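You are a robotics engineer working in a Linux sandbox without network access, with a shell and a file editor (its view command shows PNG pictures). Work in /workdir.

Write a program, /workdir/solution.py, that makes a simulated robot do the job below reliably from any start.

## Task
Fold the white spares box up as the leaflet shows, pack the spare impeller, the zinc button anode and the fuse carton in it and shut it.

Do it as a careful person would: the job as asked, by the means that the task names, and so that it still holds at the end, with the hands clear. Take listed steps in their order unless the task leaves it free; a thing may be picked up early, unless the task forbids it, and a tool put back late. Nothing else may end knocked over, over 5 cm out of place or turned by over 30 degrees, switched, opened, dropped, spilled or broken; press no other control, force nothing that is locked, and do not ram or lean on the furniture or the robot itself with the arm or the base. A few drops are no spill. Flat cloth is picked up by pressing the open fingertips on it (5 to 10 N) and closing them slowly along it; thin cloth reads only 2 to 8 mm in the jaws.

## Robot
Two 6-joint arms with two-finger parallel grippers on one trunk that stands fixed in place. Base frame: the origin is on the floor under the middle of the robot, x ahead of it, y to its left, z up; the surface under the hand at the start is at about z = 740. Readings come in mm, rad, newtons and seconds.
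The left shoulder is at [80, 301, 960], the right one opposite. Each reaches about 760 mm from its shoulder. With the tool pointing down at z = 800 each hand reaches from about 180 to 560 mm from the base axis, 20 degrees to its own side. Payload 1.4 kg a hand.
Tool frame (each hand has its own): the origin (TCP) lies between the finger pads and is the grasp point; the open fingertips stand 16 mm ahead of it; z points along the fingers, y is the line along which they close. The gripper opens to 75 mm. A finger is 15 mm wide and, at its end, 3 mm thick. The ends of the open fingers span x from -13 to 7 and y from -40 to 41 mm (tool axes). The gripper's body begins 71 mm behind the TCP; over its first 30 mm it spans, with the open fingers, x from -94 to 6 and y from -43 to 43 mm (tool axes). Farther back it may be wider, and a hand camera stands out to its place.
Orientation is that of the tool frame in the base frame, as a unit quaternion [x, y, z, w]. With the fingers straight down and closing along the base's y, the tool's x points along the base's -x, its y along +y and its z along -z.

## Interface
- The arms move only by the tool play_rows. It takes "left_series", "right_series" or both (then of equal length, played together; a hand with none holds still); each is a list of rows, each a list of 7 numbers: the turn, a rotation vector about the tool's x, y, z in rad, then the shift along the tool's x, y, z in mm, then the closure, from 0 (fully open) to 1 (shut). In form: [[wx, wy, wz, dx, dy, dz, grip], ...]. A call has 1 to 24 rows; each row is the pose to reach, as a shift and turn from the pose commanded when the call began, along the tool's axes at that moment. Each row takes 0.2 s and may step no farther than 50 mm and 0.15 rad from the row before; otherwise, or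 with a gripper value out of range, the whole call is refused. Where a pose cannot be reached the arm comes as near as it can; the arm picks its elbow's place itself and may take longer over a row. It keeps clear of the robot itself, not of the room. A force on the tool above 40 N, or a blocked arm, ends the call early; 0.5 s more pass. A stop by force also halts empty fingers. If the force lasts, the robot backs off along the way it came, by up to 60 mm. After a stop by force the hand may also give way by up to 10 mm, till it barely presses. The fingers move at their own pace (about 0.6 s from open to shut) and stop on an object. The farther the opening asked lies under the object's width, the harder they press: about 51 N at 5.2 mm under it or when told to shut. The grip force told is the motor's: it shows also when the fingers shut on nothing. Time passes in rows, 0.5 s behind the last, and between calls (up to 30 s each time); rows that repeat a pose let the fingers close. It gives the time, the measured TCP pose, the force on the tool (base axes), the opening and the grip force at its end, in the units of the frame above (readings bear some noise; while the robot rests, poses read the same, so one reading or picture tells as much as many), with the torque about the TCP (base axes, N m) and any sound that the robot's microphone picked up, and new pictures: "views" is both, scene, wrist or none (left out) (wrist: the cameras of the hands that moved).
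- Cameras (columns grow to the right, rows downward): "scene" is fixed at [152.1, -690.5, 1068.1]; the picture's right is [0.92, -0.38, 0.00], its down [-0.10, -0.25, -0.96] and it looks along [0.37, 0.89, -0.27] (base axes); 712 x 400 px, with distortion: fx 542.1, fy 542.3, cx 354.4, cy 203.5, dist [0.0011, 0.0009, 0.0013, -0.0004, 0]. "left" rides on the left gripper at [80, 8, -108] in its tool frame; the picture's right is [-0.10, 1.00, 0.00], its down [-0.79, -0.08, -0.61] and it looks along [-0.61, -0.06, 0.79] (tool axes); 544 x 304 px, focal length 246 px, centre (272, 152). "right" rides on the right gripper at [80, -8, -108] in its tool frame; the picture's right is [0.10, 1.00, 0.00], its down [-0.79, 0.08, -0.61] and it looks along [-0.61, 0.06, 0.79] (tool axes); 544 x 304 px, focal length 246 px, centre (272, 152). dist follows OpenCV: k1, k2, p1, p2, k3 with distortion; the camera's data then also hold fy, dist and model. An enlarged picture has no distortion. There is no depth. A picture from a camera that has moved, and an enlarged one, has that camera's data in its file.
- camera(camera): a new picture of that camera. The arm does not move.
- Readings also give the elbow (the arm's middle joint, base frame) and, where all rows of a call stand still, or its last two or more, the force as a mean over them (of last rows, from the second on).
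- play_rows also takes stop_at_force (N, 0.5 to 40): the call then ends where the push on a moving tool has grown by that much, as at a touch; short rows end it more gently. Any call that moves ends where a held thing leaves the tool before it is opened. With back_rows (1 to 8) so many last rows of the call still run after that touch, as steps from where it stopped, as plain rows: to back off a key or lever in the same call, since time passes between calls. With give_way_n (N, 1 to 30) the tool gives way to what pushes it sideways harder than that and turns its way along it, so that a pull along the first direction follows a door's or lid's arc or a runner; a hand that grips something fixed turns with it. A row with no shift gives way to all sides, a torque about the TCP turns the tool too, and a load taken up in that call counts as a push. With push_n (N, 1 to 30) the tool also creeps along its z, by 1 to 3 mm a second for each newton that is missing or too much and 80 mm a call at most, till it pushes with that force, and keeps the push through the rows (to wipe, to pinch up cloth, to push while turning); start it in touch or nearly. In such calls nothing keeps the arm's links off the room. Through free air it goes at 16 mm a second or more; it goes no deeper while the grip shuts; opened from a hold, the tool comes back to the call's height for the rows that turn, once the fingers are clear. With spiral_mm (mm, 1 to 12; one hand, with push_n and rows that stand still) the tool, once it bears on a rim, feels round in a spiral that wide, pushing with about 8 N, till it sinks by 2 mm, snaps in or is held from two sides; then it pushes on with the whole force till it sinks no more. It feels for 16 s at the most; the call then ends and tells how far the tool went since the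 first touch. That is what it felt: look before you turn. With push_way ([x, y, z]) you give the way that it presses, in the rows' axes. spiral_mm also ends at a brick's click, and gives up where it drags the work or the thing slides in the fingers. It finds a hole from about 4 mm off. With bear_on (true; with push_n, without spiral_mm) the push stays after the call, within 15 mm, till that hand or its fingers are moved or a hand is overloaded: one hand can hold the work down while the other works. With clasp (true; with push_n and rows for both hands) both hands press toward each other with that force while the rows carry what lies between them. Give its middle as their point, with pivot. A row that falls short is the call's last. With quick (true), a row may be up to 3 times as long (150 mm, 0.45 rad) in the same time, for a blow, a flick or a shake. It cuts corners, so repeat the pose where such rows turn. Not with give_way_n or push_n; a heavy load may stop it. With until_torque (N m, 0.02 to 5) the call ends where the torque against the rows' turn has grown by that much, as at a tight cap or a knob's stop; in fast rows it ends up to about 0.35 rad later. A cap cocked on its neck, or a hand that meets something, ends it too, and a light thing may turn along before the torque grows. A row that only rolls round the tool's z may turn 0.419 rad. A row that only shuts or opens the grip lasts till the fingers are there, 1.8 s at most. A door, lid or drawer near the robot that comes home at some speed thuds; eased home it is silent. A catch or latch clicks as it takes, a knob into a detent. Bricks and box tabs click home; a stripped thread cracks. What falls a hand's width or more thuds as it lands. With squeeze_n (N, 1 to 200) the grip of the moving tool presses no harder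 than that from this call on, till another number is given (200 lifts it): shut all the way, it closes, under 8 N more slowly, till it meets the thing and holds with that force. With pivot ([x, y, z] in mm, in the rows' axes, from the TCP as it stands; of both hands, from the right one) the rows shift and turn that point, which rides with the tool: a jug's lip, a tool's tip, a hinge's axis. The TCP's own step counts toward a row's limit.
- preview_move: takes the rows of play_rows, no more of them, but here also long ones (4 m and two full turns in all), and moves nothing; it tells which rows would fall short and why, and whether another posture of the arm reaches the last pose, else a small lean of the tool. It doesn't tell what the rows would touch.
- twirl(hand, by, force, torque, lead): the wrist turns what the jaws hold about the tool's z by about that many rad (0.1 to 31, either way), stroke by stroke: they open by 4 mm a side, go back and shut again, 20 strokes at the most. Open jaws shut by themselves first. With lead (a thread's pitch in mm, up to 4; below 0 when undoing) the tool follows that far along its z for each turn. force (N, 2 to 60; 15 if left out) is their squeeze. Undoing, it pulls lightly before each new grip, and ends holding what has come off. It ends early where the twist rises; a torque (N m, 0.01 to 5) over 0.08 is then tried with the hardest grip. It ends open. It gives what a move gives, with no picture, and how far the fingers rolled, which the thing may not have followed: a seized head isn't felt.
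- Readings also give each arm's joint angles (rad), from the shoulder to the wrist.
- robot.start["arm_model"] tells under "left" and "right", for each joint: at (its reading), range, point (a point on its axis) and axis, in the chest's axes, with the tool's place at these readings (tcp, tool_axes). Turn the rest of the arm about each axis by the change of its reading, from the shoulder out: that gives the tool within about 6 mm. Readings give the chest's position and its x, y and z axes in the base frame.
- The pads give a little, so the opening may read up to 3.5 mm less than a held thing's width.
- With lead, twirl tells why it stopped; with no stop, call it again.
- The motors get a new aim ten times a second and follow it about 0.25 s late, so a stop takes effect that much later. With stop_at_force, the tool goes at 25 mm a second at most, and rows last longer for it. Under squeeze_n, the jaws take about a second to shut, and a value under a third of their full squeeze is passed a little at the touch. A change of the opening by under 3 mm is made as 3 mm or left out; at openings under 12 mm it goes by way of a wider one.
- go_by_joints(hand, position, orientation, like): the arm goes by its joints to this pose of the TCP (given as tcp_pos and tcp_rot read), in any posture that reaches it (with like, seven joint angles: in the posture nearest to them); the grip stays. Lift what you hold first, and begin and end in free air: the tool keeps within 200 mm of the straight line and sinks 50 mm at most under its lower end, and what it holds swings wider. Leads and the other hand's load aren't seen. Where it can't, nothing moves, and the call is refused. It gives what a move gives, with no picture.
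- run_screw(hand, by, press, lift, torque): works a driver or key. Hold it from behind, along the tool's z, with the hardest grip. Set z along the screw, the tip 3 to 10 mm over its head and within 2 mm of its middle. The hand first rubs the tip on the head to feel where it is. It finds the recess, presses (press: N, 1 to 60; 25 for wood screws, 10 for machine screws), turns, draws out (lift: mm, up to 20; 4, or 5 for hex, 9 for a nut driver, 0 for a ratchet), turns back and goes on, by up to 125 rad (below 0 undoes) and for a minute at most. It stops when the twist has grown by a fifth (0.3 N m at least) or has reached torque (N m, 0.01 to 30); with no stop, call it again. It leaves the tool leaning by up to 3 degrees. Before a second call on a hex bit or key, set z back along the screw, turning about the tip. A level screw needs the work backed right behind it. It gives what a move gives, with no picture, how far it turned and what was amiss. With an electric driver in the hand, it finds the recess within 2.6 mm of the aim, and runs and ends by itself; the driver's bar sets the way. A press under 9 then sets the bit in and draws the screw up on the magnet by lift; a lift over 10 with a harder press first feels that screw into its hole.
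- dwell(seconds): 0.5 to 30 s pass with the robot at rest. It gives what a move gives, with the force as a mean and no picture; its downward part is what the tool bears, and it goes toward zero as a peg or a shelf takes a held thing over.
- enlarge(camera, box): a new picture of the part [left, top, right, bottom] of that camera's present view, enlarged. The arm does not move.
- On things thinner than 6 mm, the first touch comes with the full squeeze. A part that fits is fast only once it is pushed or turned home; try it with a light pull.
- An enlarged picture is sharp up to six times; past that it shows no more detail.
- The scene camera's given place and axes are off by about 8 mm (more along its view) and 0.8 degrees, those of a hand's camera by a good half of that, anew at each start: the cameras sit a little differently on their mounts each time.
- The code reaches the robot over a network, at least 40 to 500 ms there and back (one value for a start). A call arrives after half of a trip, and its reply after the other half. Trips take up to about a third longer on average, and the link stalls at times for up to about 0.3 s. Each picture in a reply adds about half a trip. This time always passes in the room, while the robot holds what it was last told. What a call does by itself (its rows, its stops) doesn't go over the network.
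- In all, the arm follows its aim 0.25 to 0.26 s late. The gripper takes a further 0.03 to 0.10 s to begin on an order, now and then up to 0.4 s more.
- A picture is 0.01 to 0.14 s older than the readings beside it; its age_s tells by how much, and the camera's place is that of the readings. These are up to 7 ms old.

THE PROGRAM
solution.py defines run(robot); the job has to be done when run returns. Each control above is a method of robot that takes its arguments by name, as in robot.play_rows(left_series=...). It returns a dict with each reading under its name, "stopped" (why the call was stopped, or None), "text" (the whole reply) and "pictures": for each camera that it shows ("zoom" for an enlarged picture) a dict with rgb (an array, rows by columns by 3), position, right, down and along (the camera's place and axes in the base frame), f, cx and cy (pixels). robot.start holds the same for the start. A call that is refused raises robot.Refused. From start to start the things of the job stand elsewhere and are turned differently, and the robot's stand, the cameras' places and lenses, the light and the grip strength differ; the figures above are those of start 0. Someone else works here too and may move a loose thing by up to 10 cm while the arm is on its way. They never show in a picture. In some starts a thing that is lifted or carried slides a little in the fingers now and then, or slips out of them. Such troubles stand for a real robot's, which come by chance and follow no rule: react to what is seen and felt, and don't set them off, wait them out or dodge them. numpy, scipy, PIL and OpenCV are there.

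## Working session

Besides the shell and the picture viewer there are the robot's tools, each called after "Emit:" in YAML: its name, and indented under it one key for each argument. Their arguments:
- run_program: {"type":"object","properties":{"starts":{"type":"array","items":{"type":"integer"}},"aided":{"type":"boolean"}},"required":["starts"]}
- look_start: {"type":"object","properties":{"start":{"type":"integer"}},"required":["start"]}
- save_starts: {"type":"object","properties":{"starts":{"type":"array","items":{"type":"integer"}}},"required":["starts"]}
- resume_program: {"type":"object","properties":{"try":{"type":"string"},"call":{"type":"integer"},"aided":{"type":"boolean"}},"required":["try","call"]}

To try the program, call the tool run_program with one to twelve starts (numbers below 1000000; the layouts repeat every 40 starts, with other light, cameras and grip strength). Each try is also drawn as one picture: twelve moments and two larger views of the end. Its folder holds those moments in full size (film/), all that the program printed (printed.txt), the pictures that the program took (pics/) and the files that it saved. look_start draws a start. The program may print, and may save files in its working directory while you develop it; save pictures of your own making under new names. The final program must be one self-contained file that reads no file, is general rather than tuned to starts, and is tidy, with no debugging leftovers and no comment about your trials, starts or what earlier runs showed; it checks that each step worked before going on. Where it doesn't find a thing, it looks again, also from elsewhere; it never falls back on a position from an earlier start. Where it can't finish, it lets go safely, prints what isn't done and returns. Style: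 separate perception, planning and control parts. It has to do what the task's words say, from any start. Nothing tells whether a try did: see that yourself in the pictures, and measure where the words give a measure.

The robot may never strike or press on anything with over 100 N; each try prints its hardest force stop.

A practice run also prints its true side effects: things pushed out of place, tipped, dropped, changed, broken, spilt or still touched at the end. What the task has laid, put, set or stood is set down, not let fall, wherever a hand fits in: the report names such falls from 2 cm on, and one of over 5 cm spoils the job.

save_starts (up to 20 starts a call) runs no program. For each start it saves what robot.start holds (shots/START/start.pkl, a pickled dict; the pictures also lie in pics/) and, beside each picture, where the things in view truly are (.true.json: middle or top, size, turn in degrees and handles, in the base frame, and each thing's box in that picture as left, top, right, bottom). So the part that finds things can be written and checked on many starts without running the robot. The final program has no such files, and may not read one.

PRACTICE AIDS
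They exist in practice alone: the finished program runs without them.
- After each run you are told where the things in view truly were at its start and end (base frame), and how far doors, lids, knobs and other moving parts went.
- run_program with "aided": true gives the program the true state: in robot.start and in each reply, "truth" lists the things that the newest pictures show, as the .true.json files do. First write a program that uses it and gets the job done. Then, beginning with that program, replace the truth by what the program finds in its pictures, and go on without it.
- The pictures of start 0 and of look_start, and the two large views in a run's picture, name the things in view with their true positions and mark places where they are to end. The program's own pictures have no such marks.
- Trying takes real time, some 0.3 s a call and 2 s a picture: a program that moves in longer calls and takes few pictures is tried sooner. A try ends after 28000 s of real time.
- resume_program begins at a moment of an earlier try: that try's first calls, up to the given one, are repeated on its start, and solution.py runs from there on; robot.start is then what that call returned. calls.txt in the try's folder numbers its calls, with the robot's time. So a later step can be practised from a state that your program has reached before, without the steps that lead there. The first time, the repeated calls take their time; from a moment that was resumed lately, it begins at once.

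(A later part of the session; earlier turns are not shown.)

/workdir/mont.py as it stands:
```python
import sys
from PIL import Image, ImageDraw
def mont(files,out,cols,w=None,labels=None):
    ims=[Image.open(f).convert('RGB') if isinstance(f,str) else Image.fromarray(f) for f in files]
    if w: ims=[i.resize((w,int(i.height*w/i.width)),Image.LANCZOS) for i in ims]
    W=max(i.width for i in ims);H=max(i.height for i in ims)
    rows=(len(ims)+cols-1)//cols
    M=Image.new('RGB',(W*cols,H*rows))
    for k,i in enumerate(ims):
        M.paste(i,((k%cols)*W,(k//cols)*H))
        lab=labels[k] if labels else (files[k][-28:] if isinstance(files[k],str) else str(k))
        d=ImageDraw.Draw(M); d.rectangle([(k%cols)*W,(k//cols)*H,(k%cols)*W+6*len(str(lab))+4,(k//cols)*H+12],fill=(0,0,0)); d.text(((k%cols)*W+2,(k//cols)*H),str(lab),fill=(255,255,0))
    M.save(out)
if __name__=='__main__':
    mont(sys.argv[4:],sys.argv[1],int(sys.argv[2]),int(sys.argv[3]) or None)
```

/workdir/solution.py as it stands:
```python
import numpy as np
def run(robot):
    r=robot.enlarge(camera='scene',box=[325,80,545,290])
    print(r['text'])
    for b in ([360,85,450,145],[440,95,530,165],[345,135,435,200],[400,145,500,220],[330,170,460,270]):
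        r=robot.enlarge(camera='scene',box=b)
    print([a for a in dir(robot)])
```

View /workdir/pics/m1.png

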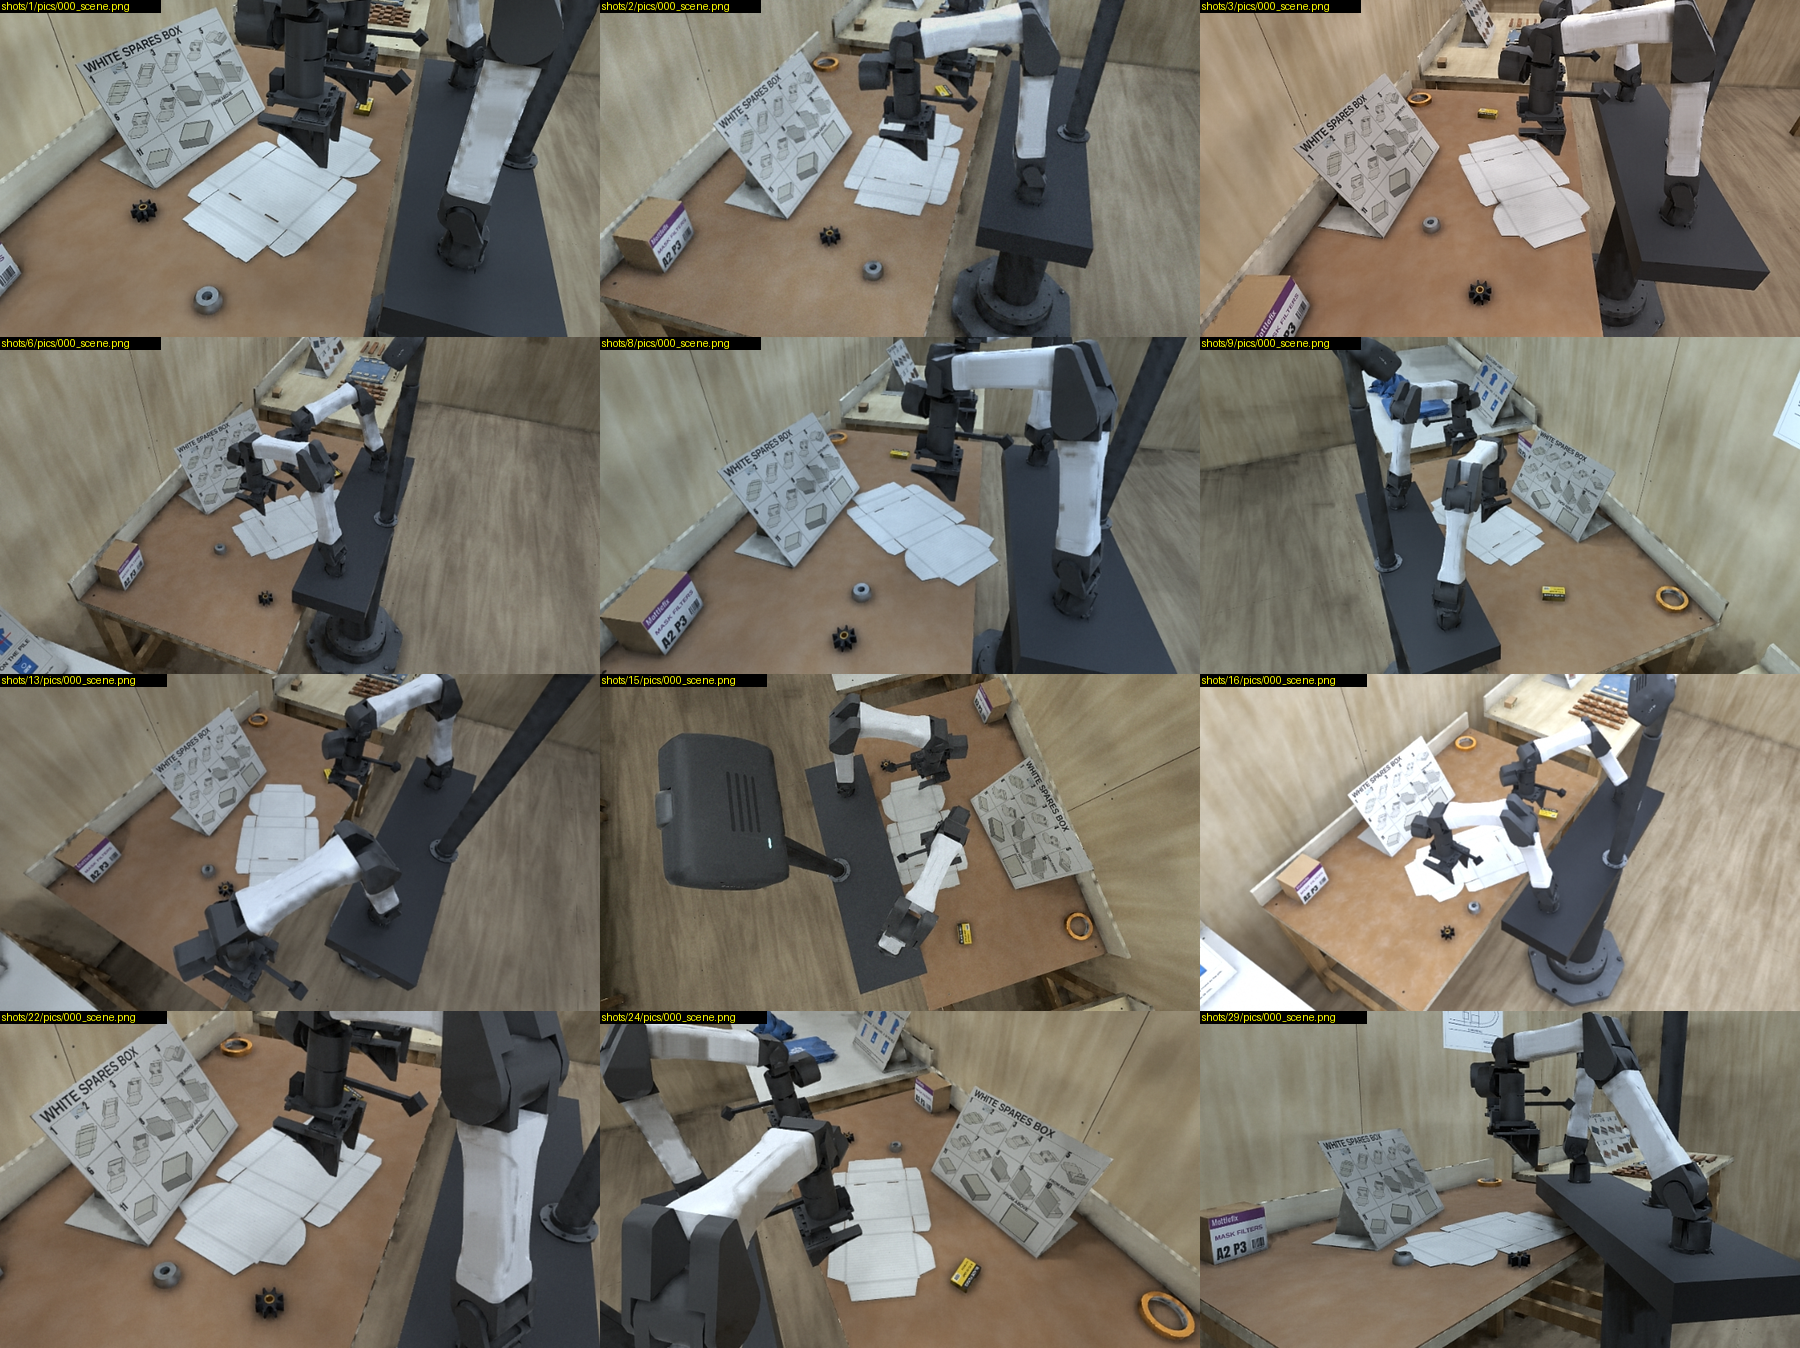

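Emit:
run_program:
  starts: [0]
  aided: true

```text
start 0: the program ran to its end; ended at 1 s after 6 calls; force stops 0; side effects: none; picture: runs/003_start0/film.png
truly, at the start (base frame, mm): white spares box middle [339.0, 159.0, 741.0], turned -164.0 degrees; spare impeller middle [280.0, 553.0, 751.0], turned 15.0 degrees; white spares box inside top [339.0, 157.0, 743.0], turned -164.0 degrees; zinc button anode middle [557.0, 515.0, 750.0], turned -74.0 degrees; fuse carton middle [620.0, -159.0, 750.0], turned 25.0 degrees; white spares box right back ear middle [249.0, 26.0, 741.0], turned to 0.0 degrees (shut 90.0, open 0.0); white spares box right lid wing middle [287.0, -69.0, 741.0], turned to 0.0 degrees (shut 90.0, open 0.0); white spares box back wall middle [367.0, 60.0, 741.0], turned to -0.0 degrees (shut 90.0, open 0.0); white spares box right side middle [220.0, 125.0, 741.0], turned to 0.0 degrees (shut 90.0, open 0.0); white spares box lid middle [394.0, -35.0, 741.0], turned to 0.0 degrees (shut 90.0, open 0.0); white spares box inner wall middle [294.0, 315.0, 741.0], turned to -0.0 degrees (shut 90.0, open 0.0); white spares box wall top middle [302.0, 287.0, 741.0], turned to -0.0 degrees (shut 90.0, open 0.0); white spares box front wall middle [310.0, 258.0, 741.0], turned to -0.0 degrees (shut 90.0, open 0.0); white spares box lid flap middle [420.0, -124.0, 741.0], turned to 0.0 degrees (shut 90.0, open 0.0); white spares box right front ear middle [192.0, 223.0, 741.0], turned to -0.0 degrees (shut 90.0, open 0.0); white spares box left front ear middle [429.0, 291.0, 741.0], turned to -0.0 degrees (shut 90.0, open 0.0)
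truly, at the end (base frame, mm): white spares box middle [339.0, 159.0, 741.0], turned -164.0 degrees; spare impeller middle [280.0, 553.0, 751.0], turned 15.0 degrees; white spares box inside top [339.0, 157.0, 743.0], turned -164.0 degrees; zinc button anode middle [557.0, 515.0, 750.0], turned -74.0 degrees; fuse carton middle [620.0, -159.0, 750.0], turned 25.0 degrees; white spares box right back ear middle [249.0, 26.0, 741.0], turned to 0.0 degrees (shut 90.0, open 0.0); white spares box right lid wing middle [287.0, -69.0, 741.0], turned to 0.0 degrees (shut 90.0, open 0.0); white spares box back wall middle [367.0, 60.0, 741.0], turned to -0.0 degrees (shut 90.0, open 0.0); white spares box right side middle [220.0, 125.0, 741.0], turned to 0.0 degrees (shut 90.0, open 0.0); white spares box lid middle [394.0, -35.0, 741.0], turned to 0.0 degrees (shut 90.0, open 0.0); white spares box inner wall middle [294.0, 315.0, 741.0], turned to -0.0 degrees (shut 90.0, open 0.0); white spares box wall top middle [302.0, 287.0, 741.0], turned to -0.0 degrees (shut 90.0, open 0.0); white spares box front wall middle [310.0, 258.0, 741.0], turned to -0.0 degrees (shut 90.0, open 0.0); white spares box lid flap middle [420.0, -124.0, 741.0], turned to 0.0 degrees (shut 90.0, open 0.0); white spares box right front ear middle [192.0, 223.0, 741.0], turned to -0.0 degrees (shut 90.0, open 0.0); white spares box left front ear middle [429.0, 291.0, 741.0], turned to -0.0 degrees (shut 90.0, open 0.0)
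truly, parts that move: white spares box right back ear turns from 90 (shut) to 0 (open) degrees: 0 at the start, 0 to 0 on the way, 0 at the end; white spares box right lid wing turns from 90 (shut) to 0 (open) degrees: 0 at the start, 0 to 0 on the way, 0 at the end; white spares box back wall turns from 90 (shut) to 0 (open) degrees: -0 at the start, -0 to -0 on the way, -0 at the end; white spares box right side turns from 90 (shut) to 0 (open) degrees: 0 at the start, 0 to 0 on the way, 0 at the end; white spares box lid turns from 90 (shut) to 0 (open) degrees: 0 at the start, 0 to 0 on the way, 0 at the end; white spares box inner wall turns from 90 (shut) to 0 (open) degrees: -0 at the start, -0 to -0 on the way, -0 at the end; white spares box wall top turns from 90 (shut) to 0 (open) degrees: -0 at the start, -0 to -0 on the way, -0 at the end; white spares box front wall turns from 90 (shut) to 0 (open) degrees: -0 at the start, -0 to -0 on the way, -0 at the end
1.89 times; it has an f, cx and cy of its own
['Refused', '__class__', '__delattr__', '__dict__', '__dir__', '__doc__', '__eq__', '__firstlineno__', '__format__', '__ge__', '__getattr__', '__getattribute__', '__getstate__', '__gt__', '__hash__', '__init__', '__init_subclass__', '__le__', '__lt__', '__module__', '__ne__', '__new__', '__reduce__', '__reduce_ex__', '__repr__', '__setattr__', '__sizeof__', '__static_attributes__', '__str__', '__subclasshook__', '__weakref__', '_answer', '_n', 'start']
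```

```bash
cd /workdir; ls -R runs | head -50; cat runs/003_start0/calls.txt; python3 -c "
from PIL import Image
import glob
for f in sorted(glob.glob('runs/003_start0/pics/*.png')): print(f,Image.open(f).size)
"; python3 mont.py pics/m1.png 3 650 runs/003_start0/pics/*zoom*.png
```

```text
runs:
003_start0

runs/003_start0:
calls.txt
film
film.png
pics
printed.txt
solution.py

runs/003_start0/film:
00_0s.png
01_0s.png
02_0s.png
03_0s.png
04_0s.png
05_0s.png
06_1s.png
07_1s.png
08_1s.png
09_1s.png
10_1s.png
11_1s.png

runs/003_start0/pics:
000_left.json
000_left.png
000_right.json
000_right.png
000_scene.json
000_scene.png
001_zoom.json
001_zoom.png
002_zoom.json
002_zoom.png
003_zoom.json
003_zoom.png
004_zoom.json
004_zoom.png
005_zoom.json
005_zoom.png
006_zoom.json
006_zoom.png
1 0.1 s enlarge
2 0.3 s enlarge
3 0.5 s enlarge
4 0.7 s enlarge
5 0.9 s enlarge
6 1.0 s enlarge
runs/003_start0/pics/000_left.png (544, 304)
runs/003_start0/pics/000_right.png (544, 304)
runs/003_start0/pics/000_scene.png (712, 400)
runs/003_start0/pics/001_zoom.png (712, 398)
runs/003_start0/pics/002_zoom.png (712, 398)
runs/003_start0/pics/003_zoom.png (712, 398)
runs/003_start0/pics/004_zoom.png (712, 398)
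runs/003_start0/pics/005_zoom.png (712, 398)
runs/003_start0/pics/006_zoom.png (712, 398)
```

View /workdir/pics/m1.png

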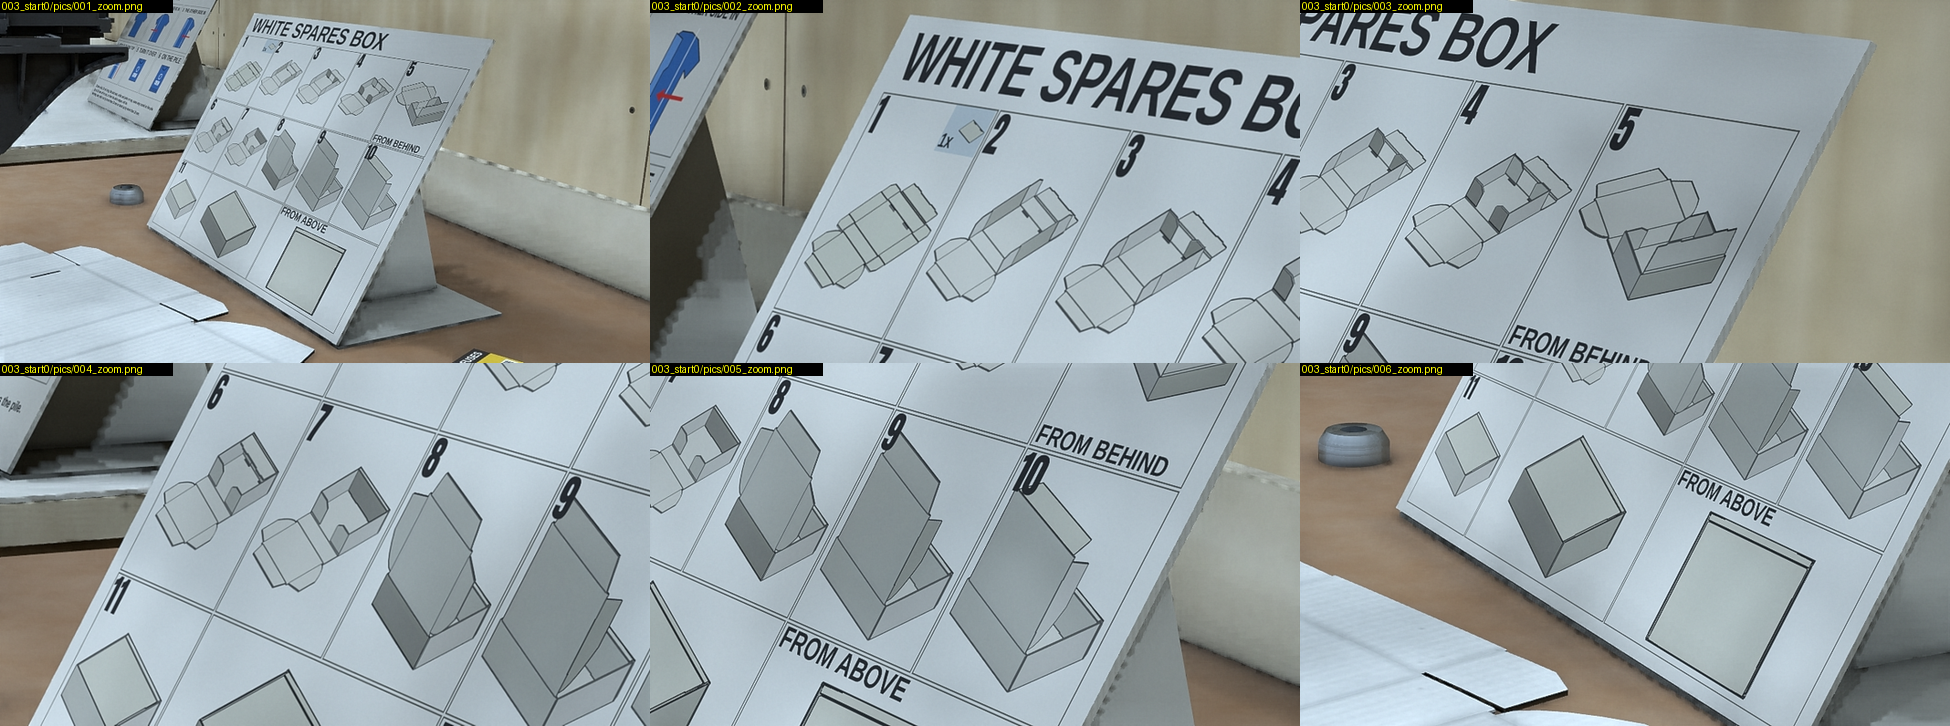

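```bash
cd /workdir; cat > geo.py <<'E'
import json,numpy as np,collections,pickle
acc=collections.defaultdict(lambda: collections.defaultdict(list))
for s in range(40):
    T={}
    for c in ['scene','left','right']:
        for t in json.load(open(f'shots/{s}/pics/000_{c}.true.json'))['things']: T[t['name']]=t
    b=T['white spares box']; c=np.array(b['centre'][:2])
    # refine yaw by far parts
    lf=T.get('white spares box lid flap'); iw=T.get('white spares box inner wall')
    a=np.radians(b['yaw'])
    if lf and iw:
        d=np.array(lf['handles'][0][:2])-np.array(iw['centre'][:2]); d=np.array(lf['centre'][:2])-np.array(iw['centre'][:2]); a=np.arctan2(d[1],d[0])-np.pi/2
    R=np.array([[np.cos(a),-np.sin(a)],[np.sin(a),np.cos(a)]])
    for n,t in T.items():
        if 'white spares box' in n:
            for k in('centre','pivot','top'):
                if k in t: acc[n][k].append(R.T@(np.array(t[k][:2])-c))
            if 'handles' in t: acc[n]['h'].append(R.T@(np.array(t['handles'][0][:2])-c))
            if 'axis' in t: acc[n]['ax'].append(R.T@(np.array(t['axis'][:2])))
for n,d in acc.items():
    print(n[17:],len(list(d.values())[0]),{k:np.round(np.mean(v,0),1).tolist() for k,v in d.items()})
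for s in range(40):
    d=pickle.load(open(f'shots/{s}/start.pkl','rb')); p=d['pictures']['scene']
    print(s,p['position'],p['rgb'].shape[:2],p['f'],p.get('model'),np.round(p.get('dist',[0])[:2],3),'|',d['pictures']['left']['rgb'].shape[:2],d['pictures']['left']['f'],d['pictures']['left'].get('model'),d['chest position'][2],np.round(d['left_tcp_pos']),np.round(d['right_tcp_pos']))
E
python3 geo.py; pip list 2>/dev/null | head -40; which gcc g++ cc
```

```text
 40 {'centre': [0.0, 0.0]}
inside 40 {'top': [-0.0, 1.7]}
right back ear 35 {'centre': [123.0, 102.7], 'pivot': [123.8, 73.4], 'h': [118.8, 125.2], 'ax': [1.0, -0.0]}
right lid wing 35 {'centre': [112.1, 204.7], 'pivot': [92.0, 201.5], 'h': [128.8, 217.2], 'ax': [-0.0, -1.0]}
back wall 40 {'centre': [-0.1, 103.3], 'pivot': [-0.0, 76.6], 'ax': [1.0, -0.0]}
right side 30 {'centre': [123.1, 0.1], 'pivot': [96.5, 0.2], 'ax': [0.0, -1.0]}
lid 40 {'centre': [-0.1, 201.3], 'pivot': [-0.0, 129.7], 'ax': [1.0, -0.0]}
inner wall 31 {'centre': [0.0, -162.5], 'pivot': [0.0, -136.3], 'h': [-0.1, -180.6], 'ax': [-1.0, 0.0]}
wall top 35 {'centre': [-0.0, -133.2], 'pivot': [-0.1, -129.5], 'ax': [-1.0, 0.0]}
front wall 39 {'centre': [0.0, -103.3], 'pivot': [0.0, -76.6], 'ax': [-1.0, 0.0]}
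lid flap 34 {'centre': [-0.2, 294.7], 'pivot': [-0.3, 272.7], 'h': [-0.2, 309.7], 'ax': [1.0, 0.0]}
right front ear 33 {'centre': [123.0, -102.4], 'pivot': [123.8, -73.1], 'h': [118.8, -125.0], 'ax': [-1.0, 0.0]}
left front ear 19 {'centre': [-123.1, -102.3], 'pivot': [-123.9, -73.1], 'h': [-112.5, -125.0], 'ax': [-1.0, 0.0]}
left lid wing 29 {'centre': [-112.5, 204.4], 'pivot': [-92.2, 201.2], 'h': [-129.4, 216.9], 'ax': [-0.0, 1.0]}
left back ear 23 {'centre': [-123.1, 102.5], 'pivot': [-123.8, 73.0], 'h': [-112.6, 125.3], 'ax': [1.0, 0.0]}
left side 19 {'centre': [-123.2, 0.1], 'pivot': [-96.6, 0.1], 'ax': [0.0, 1.0]}
0 [ 152.1 -690.5 1068.1] (400, 712) 542.1 radial [0.001 0.001] | (304, 544) 246.4 None 959.8 [ 280.  321. 1007.] [272.  11. 952.]
1 [ 191.3  794.1 1372.4] (400, 712) 495.0 radial [0.001 0.001] | (304, 544) 246.4 None 959.9 [ 286.  272. 1000.] [272. -17. 952.]
2 [ 151.4 1160.6 1578.7] (400, 712) 542.1 radial [0.001 0.001] | (304, 544) 246.4 None 960.1 [301. 350. 993.] [269. -29. 952.]
3 [ 404.   857.6 1415.9] (400, 712) 392.8 radial [0.001 0.001] | (304, 544) 246.4 None 960.0 [343. 193. 976.] [ 314. -114.  952.]
4 [ 242.2  783.8 1522.1] (400, 712) 523.7 radial [0.001 0.001] | (304, 544) 246.4 None 960.1 [334. 270. 982.] [271. -24. 952.]
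5 [ 488.2 -711.6 1363.7] (400, 712) 439.7 radial [0.001 0.001] | (304, 544) 246.4 None 960.0 [322. 321. 952.] [273. -13. 953.]
6 [-172.6 1291.8 2034.4] (400, 712) 542.1 radial [0.001 0.001] | (304, 544) 246.4 None 960.0 [335. 209. 982.] [273. -24. 953.]
7 [  15.8  907.1 1402.1] (400, 712) 464.5 radial [0.001 0.001] | (304, 544) 246.4 None 960.0 [273. 286. 993.] [272.  11. 953.]
8 [ 298.5  779.7 1373.8] (400, 712) 398.5 radial [0.001 0.001] | (304, 544) 246.4 None 959.9 [309. 129. 988.] [ 294. -157. 1022.]
9 [ -148.  -1120.8  1887.4] (400, 712) 542.1 radial [0.001 0.001] | (304, 544) 246.4 None 960.1 [319. 432. 982.] [272.  -2. 974.]
10 [-339.7 1196.1 1845.9] (400, 712) 542.1 radial [0.001 0.001] | (304, 544) 246.4 None 959.9 [ 290.  167. 1024.] [ 311. -119. 1000.]
11 [ 355.2 -797.  1463.6] (400, 712) 385.8 radial [0.001 0.001] | (304, 544) 246.4 None 960.0 [ 202.  520. 1009.] [268. -36. 952.]
12 [-645.2 1442.2 2109.7] (400, 712) 542.1 radial [0.001 0.001] | (304, 544) 246.4 None 960.1 [348. 275. 951.] [270. -44. 951.]
13 [ 109.9  679.5 1619.4] (400, 712) 344.0 radial [0.001 0.001] | (304, 544) 246.4 None 959.9 [244. 600. 951.] [271. -29. 952.]
14 [  94.5  209.2 1833.1] (400, 712) 448.6 radial [0.001 0.001] | (304, 544) 246.4 None 960.0 [272. 372. 951.] [271.  28. 951.]
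15 [ 145.4 -150.9 1809.1] (400, 712) 303.1 radial [0.001 0.001] | (304, 544) 246.4 None 960.0 [323. 226. 952.] [269. -44. 952.]
16 [-262.5 1088.1 2162.1] (400, 712) 542.1 radial [0.001 0.001] | (304, 544) 246.4 None 960.2 [344. 408. 952.] [271.  23. 952.]
17 [ 218.8 -665.6 1504.6] (400, 712) 376.0 radial [0.001 0.001] | (304, 544) 246.4 None 960.2 [ 287.  172. 1008.] [ 316. -106.  953.]
18 [ 181.2 -602.5 1530.8] (400, 712) 373.0 radial [0.001 0.001] | (304, 544) 246.4 None 960.0 [310. 247. 994.] [273. -26. 973.]
19 [ 122.3  210.4 1780.4] (400, 712) 377.3 radial [0.001 0.001] | (304, 544) 246.4 None 960.1 [374. 261. 951.] [268. -53. 952.]
20 [ 244.2  947.2 1384.7] (400, 712) 531.7 radial [0.001 0.001] | (304, 544) 246.4 None 960.2 [253. 376. 977.] [272.   9. 952.]
21 [ 318.8  788.6 1460.5] (400, 712) 353.3 radial [0.001 0.001] | (304, 544) 246.4 None 959.9 [297. 260. 952.] [270. -45. 979.]
22 [ 166.4  641.3 1404.6] (400, 712) 542.1 radial [0.001 0.001] | (304, 544) 246.4 None 960.0 [314. 112. 976.] [ 295. -156. 1002.]
23 [ 321.3 -797.9 1427.9] (400, 712) 410.1 radial [0.001 0.001] | (304, 544) 246.4 None 959.9 [ 246.  482. 1014.] [ 314. -117.  952.]
24 [ 272.8 -379.9 1466.1] (400, 712) 377.9 radial [0.001 0.001] | (304, 544) 246.4 None 960.0 [294. 360. 952.] [272.  27. 952.]
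25 [ 122.6  763.3 1516.6] (400, 712) 476.2 radial [0.001 0.001] | (304, 544) 246.4 None 960.2 [291. 327. 973.] [272.  14. 952.]
26 [ 159.1 -756.8 1720.1] (400, 712) 542.1 radial [0.001 0.001] | (304, 544) 246.4 None 960.0 [188. 526. 993.] [271. -19. 952.]
27 [-504.   977.8 2021.2] (400, 712) 542.1 radial [0.001 0.001] | (304, 544) 246.4 None 960.1 [ 327.  324. 1013.] [272.   7. 952.]
28 [  54.3 -691.7 1412.9] (400, 712) 522.2 radial [0.001 0.001] | (304, 544) 246.4 None 960.2 [298. 151. 972.] [ 315. -111.  988.]
29 [ 495.4 1005.8 1129.6] (400, 712) 542.1 radial [0.001 0.001] | (304, 544) 246.4 None 960.0 [270. -30. 978.] [ 239. -349. 1001.]
30 [  68.4   30.  2127.9] (400, 712) 542.1 radial [0.001 0.001] | (304, 544) 246.4 None 960.0 [321. 226. 985.] [326. -74. 952.]
31 [-437.   939.1 2113.7] (400, 712) 542.1 radial [0.001 0.001] | (304, 544) 246.4 None 960.1 [ 271.  288. 1028.] [272.  -0. 951.]
32 [ 357.5 -811.9 1478.8] (400, 712) 419.1 radial [0.001 0.001] | (304, 544) 246.4 None 960.1 [336. 206. 972.] [267. -58. 952.]
33 [-321.  1071.7 2163.3] (400, 712) 542.1 radial [0.001 0.001] | (304, 544) 246.4 None 959.9 [328. 405. 982.] [271.  18. 972.]
34 [ 333.6 -410.6 1615.3] (400, 712) 358.7 radial [0.001 0.001] | (304, 544) 246.4 None 959.8 [336. 343. 991.] [269. -30. 979.]
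35 [-258.3 -930.4 1660.6] (400, 712) 542.1 radial [0.001 0.001] | (304, 544) 246.4 None 959.9 [ 317.  236. 1028.] [266. -66. 994.]
36 [ 501.1 -564.4 1518.7] (400, 712) 388.4 radial [0.001 0.001] | (304, 544) 246.4 None 960.0 [ 280.  183. 1012.] [326. -75. 952.]
37 [ 126.4 -993.4 1626.8] (400, 712) 542.1 radial [0.001 0.001] | (304, 544) 246.4 None 959.9 [359. 162. 952.] [ 311. -118.  952.]
38 [  66.7 1129.6 1678.4] (400, 712) 542.1 radial [0.001 0.001] | (304, 544) 246.4 None 960.2 [190. 526. 994.] [272.  12. 952.]
39 [ -473.2 -1075.6  1957. ] (400, 712) 542.1 radial [0.001 0.001] | (304, 544) 246.4 None 959.9 [290. 169. 984.] [323. -85. 951.]which: no gcc in (/usr/local/sbin:/usr/local/bin:/usr/sbin:/usr/bin:/sbin:/bin)
which: no g++ in (/usr/local/sbin:/usr/local/bin:/usr/sbin:/usr/bin:/sbin:/bin)
which: no cc in (/usr/local/sbin:/usr/local/bin:/usr/sbin:/usr/bin:/sbin:/bin)
```

```bash
mkdir -p /workdir/dev; cd /workdir; cat > dev/lib0.py <<'E'
import numpy as np, cv2, pickle, json
from scipy.spatial.transform import Rotation as Rot, Slerp
np.set_printoptions(precision=1, suppress=True, linewidth=200)
def unit(v):
    v=np.asarray(v,float); return v/np.linalg.norm(v)
def frame(z,x):
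    z=unit(z); x=unit(np.asarray(x,float)-z*np.dot(x,z)); return np.column_stack([x,np.cross(z,x),z])
DOWN=frame([0,0,-1],[-1,0,0])
def Rz(d): return Rot.from_euler('z',d,degrees=True).as_matrix()
class Bot:
    def __init__(s,robot):
        s.r=robot; s.last=robot.start; s.log=[]
        s.cmd={h:s.meas(h) for h in('left','right')}
        s.grip={h:1-s.last[h+'_grip_width']/75 for h in('left','right')}
        s.grip={h:float(np.clip(g,0,1)) for h,g in s.grip.items()}
    def meas(s,h):
        return np.array(s.last[h+'_tcp_pos'],float),Rot.from_quat(s.last[h+'_tcp_rot']).as_matrix()
    def keep(s,res):
        s.last=res; s.log.append({k:v for k,v in res.items() if k!='pictures'}|{'cmd':dict(s.cmd)}); return res
    def play(s,paths,**kw):
        n=max(len(p) for p in paths.values())
        for i in range(0,n,24):
            args={}; end={}
            for h,p in paths.items():
                p=(p+[p[-1]]*n)[:n][i:i+24]; p0,R0=s.cmd[h]
                args[h+'_series']=[[*map(float,Rot.from_matrix(R0.T@R).as_rotvec()),*map(float,R0.T@(q-p0)),float(g)] for q,R,g in p]
                end[h]=p[-1]
            k=dict(kw)
            if i+24<n: k.pop('views',None)
            res=s.r.play_rows(**args,**k)
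            for h,e in end.items(): s.cmd[h]=(e[0],e[1]); s.grip[h]=e[2]
            s.keep(res)
            if res['stopped']:
                print('STOP',res['stopped'])
                for h in paths: s.cmd[h]=s.meas(h)
                break
        return res
    def path(s,h,ways,step=40,ang=0.13):
        p0,R0=s.cmd[h]; g0=s.grip[h]; out=[]
        for w in ways:
            p1=p0 if w[0] is None else np.array(w[0],float); R1=R0 if len(w)<2 or w[1] is None else w[1]; g=w[2] if len(w)>2 else g0
            rv=Rot.from_matrix(R0.T@R1).as_rotvec()
            n=int(max(1,np.ceil(np.linalg.norm(p1-p0)/step),np.ceil(np.linalg.norm(rv)/ang)))
            out+=[(p0+(p1-p0)*k/n,R0@Rot.from_rotvec(rv*k/n).as_matrix(),g) for k in range(1,n+1)]
            p0,R0,g0=p1,R1,g
        return out
    def go(s,left=None,right=None,step=40,**kw):
        return s.play({h:s.path(h,w,step) for h,w in(('left',left),('right',right)) if w},**kw)
    def err(s,h):
        p,R=s.meas(h); q,Q=s.cmd[h]
        return f"{h[0]} p{p} e{p-q} r{np.degrees(Rot.from_matrix(R@Q.T).as_rotvec())} F{np.array(s.last[h+'_wrist_force'])}"
    def zoom_at(s,P,half):
        c=s.r.start['pictures']['scene']; d=np.array(P)-c['position']; z=d@c['along']
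        u=c['cx']+c['f']*(d@c['right'])/z; v=c['cy']+c['f']*(d@c['down'])/z; k=half*c['f']/z
        b=[max(0,u-k*1.78),max(0,v-k),min(711,u+k*1.78),min(399,v+k)]
        return s.r.enlarge(camera='scene',box=[int(x) for x in b])
    def save(s): pickle.dump(s.log,open('log.pkl','wb'))
E
cat > dev/e1.py <<'E'
def run(robot):
    b=Bot(robot)
    r=b.go(left=[([250,520,1000],Rz(40)@DOWN)],right=[([250,-350,1000],DOWN)],views='both')
    print(r['text']); print([k for k in r]); print(b.err('left'),b.err('right'))
    T={t['name']:t for t in robot.start['truth']} if isinstance(robot.start['truth'],list) else robot.start['truth']
    print(r['truth'])
    bx=T['white spares box']; c=np.array(bx['centre']); R=Rz(bx['yaw'])
    b.zoom_at(c+R@[0,60,0],170)
    for y in(-130,0,130,250):
        for x in(-80,80): b.zoom_at(c+R@[x,y,0],70)
    r=robot.preview_move(right_series=[[0,0,0,-500,0,0,0]]); print(r['text'])
    r=b.go(right=[([750,-350,900],DOWN)]); print(r['text']); print(b.err('right'))
    r=b.go(right=[([700,-350,900],DOWN)]); print(r['text']); print(b.err('right'))
    b.save()
E
cat dev/lib0.py dev/e1.py > solution.py
```

```text
(no output)
```

Emit:
run_program:
  starts: [14]
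  aided: true

```text
start 14: the program ran to its end; ended at 8 s after 13 calls; force stops 0; side effects: none; picture: runs/004_start14/film.png
truly, at the start (base frame, mm): white spares box middle [296.0, 214.0, 741.0], turned 172.0 degrees; spare impeller middle [250.0, 466.0, 751.0], turned -64.0 degrees; white spares box inside top [296.0, 213.0, 743.0], turned 172.0 degrees; zinc button anode middle [430.0, 540.0, 750.0], turned 163.0 degrees; fuse carton middle [349.0, -258.0, 750.0], turned -70.0 degrees; white spares box lid middle [267.0, 15.0, 741.0], turned to 0.0 degrees (shut 90.0, open 0.0); white spares box inner wall middle [320.0, 375.0, 741.0], turned to -0.0 degrees (shut 90.0, open 0.0); white spares box wall top middle [316.0, 346.0, 741.0], turned to -0.0 degrees (shut 90.0, open 0.0); white spares box front wall middle [311.0, 317.0, 741.0], turned to -0.0 degrees (shut 90.0, open 0.0); white spares box back wall middle [281.0, 112.0, 741.0], turned to -0.0 degrees (shut 90.0, open 0.0); white spares box lid flap middle [253.0, -77.0, 741.0], turned to 0.0 degrees (shut 90.0, open 0.0); white spares box right front ear middle [190.0, 334.0, 741.0], turned to -0.0 degrees (shut 90.0, open 0.0); white spares box left lid wing middle [378.0, -4.0, 741.0], turned to 0.0 degrees (shut 90.0, open 0.0); white spares box right lid wing middle [156.0, 28.0, 741.0], turned to 0.0 degrees (shut 90.0, open 0.0); white spares box left back ear middle [403.0, 95.0, 741.0], turned to 0.0 degrees (shut 90.0, open 0.0); white spares box right back ear middle [160.0, 131.0, 741.0], turned to 0.0 degrees (shut 90.0, open 0.0)
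truly, at the end (base frame, mm): white spares box middle [296.0, 214.0, 741.0], turned 172.0 degrees; spare impeller middle [250.0, 466.0, 751.0], turned -64.0 degrees; white spares box inside top [296.0, 213.0, 743.0], turned 172.0 degrees; zinc button anode middle [430.0, 540.0, 750.0], turned 163.0 degrees; fuse carton middle [349.0, -258.0, 750.0], turned -70.0 degrees; white spares box inner wall middle [320.0, 375.0, 741.0], turned to -0.0 degrees (shut 90.0, open 0.0); white spares box wall top middle [316.0, 346.0, 741.0], turned to -0.0 degrees (shut 90.0, open 0.0); white spares box right front ear middle [190.0, 334.0, 741.0], turned to -0.0 degrees (shut 90.0, open 0.0); white spares box front wall middle [311.0, 317.0, 741.0], turned to -0.0 degrees (shut 90.0, open 0.0); white spares box lid flap middle [253.0, -77.0, 741.0], turned to 0.0 degrees (shut 90.0, open 0.0); white spares box left front ear middle [433.0, 298.0, 741.0], turned to -0.0 degrees (shut 90.0, open 0.0); white spares box right side middle [175.0, 232.0, 741.0], turned to 0.0 degrees (shut 90.0, open 0.0); white spares box left lid wing middle [378.0, -4.0, 741.0], turned to 0.0 degrees (shut 90.0, open 0.0); fine line tape middle [790.0, -370.0, 749.0], turned -90.0 degrees; white spares box lid middle [267.0, 15.0, 741.0], turned to 0.0 degrees (shut 90.0, open 0.0)
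truly, parts that move: white spares box lid turns from 90 (shut) to 0 (open) degrees: 0 at the start, 0 to 0 on the way, 0 at the end; white spares box inner wall turns from 90 (shut) to 0 (open) degrees: -0 at the start, -0 to -0 on the way, -0 at the end; white spares box wall top turns from 90 (shut) to 0 (open) degrees: -0 at the start, -0 to -0 on the way, -0 at the end; white spares box front wall turns from 90 (shut) to 0 (open) degrees: -0 at the start, -0 to -0 on the way, -0 at the end; white spares box back wall turns from 90 (shut) to 0 (open) degrees: -0 at the start, -0 to -0 on the way, -0 at the end; white spares box lid flap turns from 90 (shut) to 0 (open) degrees: 0 at the start, 0 to 0 on the way, 0 at the end; white spares box right front ear turns from 90 (shut) to 0 (open) degrees: -0 at the start, -0 to -0 on the way, -0 at the end; white spares box left lid wing turns from 90 (shut) to 0 (open) degrees: 0 at the start, 0 to 0 on the way, 0 at the end
: [0.99, -0.15, 0.0], 'pivot': [430.0, 269.0, 741.0], 'now': -0.0, 'shut_open': [90.0, 0.0]}, {'name': 'white spares box right side', 'centre': [175.0, 232.0, 741.0], 'moves': 'turns', 'axis': [0.15, 0.99, 0.0], 'pivot': [201.0, 228.0, 741.0], 'now': 0.0, 'shut_open': [90.0, 0.0]}, {'name': 'white spares box lid', 'centre': [267.0, 15.0, 741.0], 'moves': 'turns', 'axis': [-0.99, 0.15, 0.0], 'pivot': [277.0, 86.0, 741.0], 'now': 0.0, 'shut_open': [90.0, 0.0]}]
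right hand would fall short: row 1 (row 1: joint 4 at its end (1 is at the shoulder); short by 336.0 mm and 0.0 rad; no clear posture reaches the last pose from here)
clock: 6.9
left_tcp_pos: [246.8, 518.9, 1000.9]
left_tcp_rot: [-0.342, 0.94, 0.001, 0.0]
left_wrist_force: [-0.9, -0.8, -1.2]
left_moment: [0.0, 0.04, -0.01]
left_grip_width: 75.0
left_gripper_force: 0.1
left_joint angles: [-0.841, 0.229, 0.0, 1.487, 1.424, 1.571, -0.145]
left_elbow: [113.1, 360.1, 1217.1]
right_tcp_pos: [476.5, -354.3, 953.3]
right_tcp_rot: [-0.002, 1.0, -0.005, 0.014]
right_wrist_force: [-7.7, -0.7, -2.5]
right_moment: [-0.09, -0.15, 0.01]
right_grip_width: 75.0
right_gripper_force: 0.1
right_joint angles: [-0.113, 0.803, 0.0, 0.805, 1.506, 1.58, -0.117]
right_elbow: [268.0, -324.1, 1144.1]
right hand out of reach, approached as far as the arm can: row 6 (row 6: joint 4 at its end (1 is at the shoulder); short by 10.0 mm and 0.0 rad)
right joints allow a turn about the tool's z of: [2.269, -1.92]
chest position: [0.0, 0.1, 960.0]
chest axes: [[1.0, 0.0, 0.0], [0.0, 1.0, 0.0], [0.0, 0.0, 1.0]]
r p[ 476.5 -354.3  953.3] e[-273.5   -4.3   53.3] r[-0.6 -1.6  0.2] F[-7.7 -0.7 -2.5]
clock: 8.0
left_tcp_pos: [246.8, 518.9, 1000.9]
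left_tcp_rot: [-0.342, 0.94, 0.001, 0.0]
left_wrist_force: [-0.5, -1.3, -0.7]
left_moment: [0.01, 0.02, 0.02]
left_grip_width: 75.0
left_gripper_force: 0.1
left_joint angles: [-0.841, 0.229, 0.0, 1.487, 1.424, 1.571, -0.145]
left_elbow: [113.0, 358.9, 1217.1]
right_tcp_pos: [424.0, -351.0, 954.3]
right_tcp_rot: [0.0, 1.0, -0.002, -0.002]
right_wrist_force: [5.3, -0.1, 2.5]
right_moment: [0.0, 0.04, -0.02]
right_grip_width: 75.0
right_gripper_force: 0.1
right_joint angles: [-0.122, 0.56, 0.0, 1.21, 1.377, 1.576, -0.124]
right_elbow: [219.0, -319.9, 1184.1]
right joints allow a turn about the tool's z of: [2.269, -1.92]
chest position: [0.0, 0.1, 960.0]
chest axes: [[1.0, 0.0, 0.0], [0.0, 1.0, 0.0], [0.0, 0.0, 1.0]]
r p[ 424.  -351.   954.3] e[-276.    -1.    54.3] r[-0.2  0.2  0. ] F[ 5.3 -0.1  2.5]
```

```bash
cd /workdir; head -24 runs/004_start14/printed.txt | cut -c1-700; ls runs/004_start14 runs/004_start14/pics; python3 mont.py pics/m1.png 3 650 runs/004_start14/pics/*zoom*.png
```

```text
clock: 2.6
left_tcp_pos: [246.8, 518.8, 1000.9]
left_tcp_rot: [-0.341, 0.94, 0.001, 0.001]
left_wrist_force: [-0.3, -1.2, -1.2]
left_moment: [0.05, -0.01, 0.0]
left_grip_width: 75.0
left_gripper_force: 0.0
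left_joint angles: [-0.841, 0.229, 0.0, 1.487, 1.424, 1.571, -0.145]
left_elbow: [113.0, 359.0, 1217.0]
right_tcp_pos: [249.9, -352.6, 1000.1]
right_tcp_rot: [-0.002, 1.0, -0.004, -0.002]
right_wrist_force: [-2.4, 1.4, -1.8]
right_moment: [0.02, -0.04, -0.01]
right_grip_width: 75.0
right_gripper_force: 0.1
right_joint angles: [-0.213, -0.119, 0.0, 1.857, 1.405, 1.581, -0.216]
right_elbow: [49.1, -298.0, 1221.8]
left joints allow a turn about the tool's z of: [1.92, -2.269]
right joints allow a turn about the tool's z of: [2.443, -1.92]
chest position: [0.0, 0.1, 960.0]
chest axes: [[1.0, 0.0, 0.0], [0.0, 1.0, 0.0], [0.0, 0.0, 1.0]]
['stopped', 'text', 'clock', 'left_tcp_pos', 'left_tcp_rot', 'left_wrist_force', 'left_moment', 'left_grip_width', 'left_gripper_force', 'left_joint angles', 'left_elbow', 'right_tcp_pos', 'right_tcp_rot', 'right_wrist_force', 'right_moment', 'right_grip_width', 'right_gripper_force', 'right_joint angles', 'right_elbow', "left joints allow a turn about the tool's z of", "right joints allow a turn about the tool's z of", 'chest position', 'chest axes', 'truth', 'pictures']
l p[ 246.8  518.8 1000.9] e[-3.2 -1.2  0.9] r[ 0.1 -0.1 -0.1] F[-0.3 -1.2 -1.2] r p[ 249.9 -352.6 1000.1] e[-0.1 -2.6  0.1] r[-0.5  0.2  0.2] F[-2.4  1.4 -1.8]
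[{'name': 'white spares box', 'centre': [296.0, 214.0, 741.0], 'size': [193.0, 153.0, 3.0], 'yaw': 172.0, 'tilt': 0, 'foot_top_z': [740.0, 743.0]}, {'name': 'spare impeller', 'centre': [250.0, 466.0, 751.0], 'size': [51.0, 51.0, 22.0], 'yaw': -64.0, 'tilt': 0, 'foot_top_z': [740.0, 762.0]}, {'name': 'white spares box inside', 'top': [296.0, 213.0, 743.0], 'size': [166.0, 116.0], 'yaw': 172.0}, {'name': 'zinc button anode', 'centre': [430.0, 540.0, 750.0], 'size': [48.0, 48.0, 20.0], 'yaw': 163.0, 'tilt': 0, 'foot_top_z': [740.0, 760.0]}, {'name': 'fuse carton', 'centre': [349.0, -258.0, 750.0], 'size': [75.0, 45.0, 20.0], 'yaw': -70.0, 'tilt': 0, 'foot_top_z': [740.0, 760.0]}, {'name': 'whit
runs/004_start14:
calls.txt
film
film.png
log.pkl
pics
printed.txt
solution.py

runs/004_start14/pics:
000_left.json
000_left.png
000_right.json
000_right.png
000_scene.json
000_scene.png
001_left.json
001_left.png
001_right.json
001_right.png
001_scene.json
001_scene.png
002_zoom.json
002_zoom.png
003_zoom.json
003_zoom.png
004_zoom.json
004_zoom.png
005_zoom.json
005_zoom.png
006_zoom.json
006_zoom.png
007_zoom.json
007_zoom.png
008_zoom.json
008_zoom.png
009_zoom.json
009_zoom.png
010_zoom.json
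010_zoom.png
```

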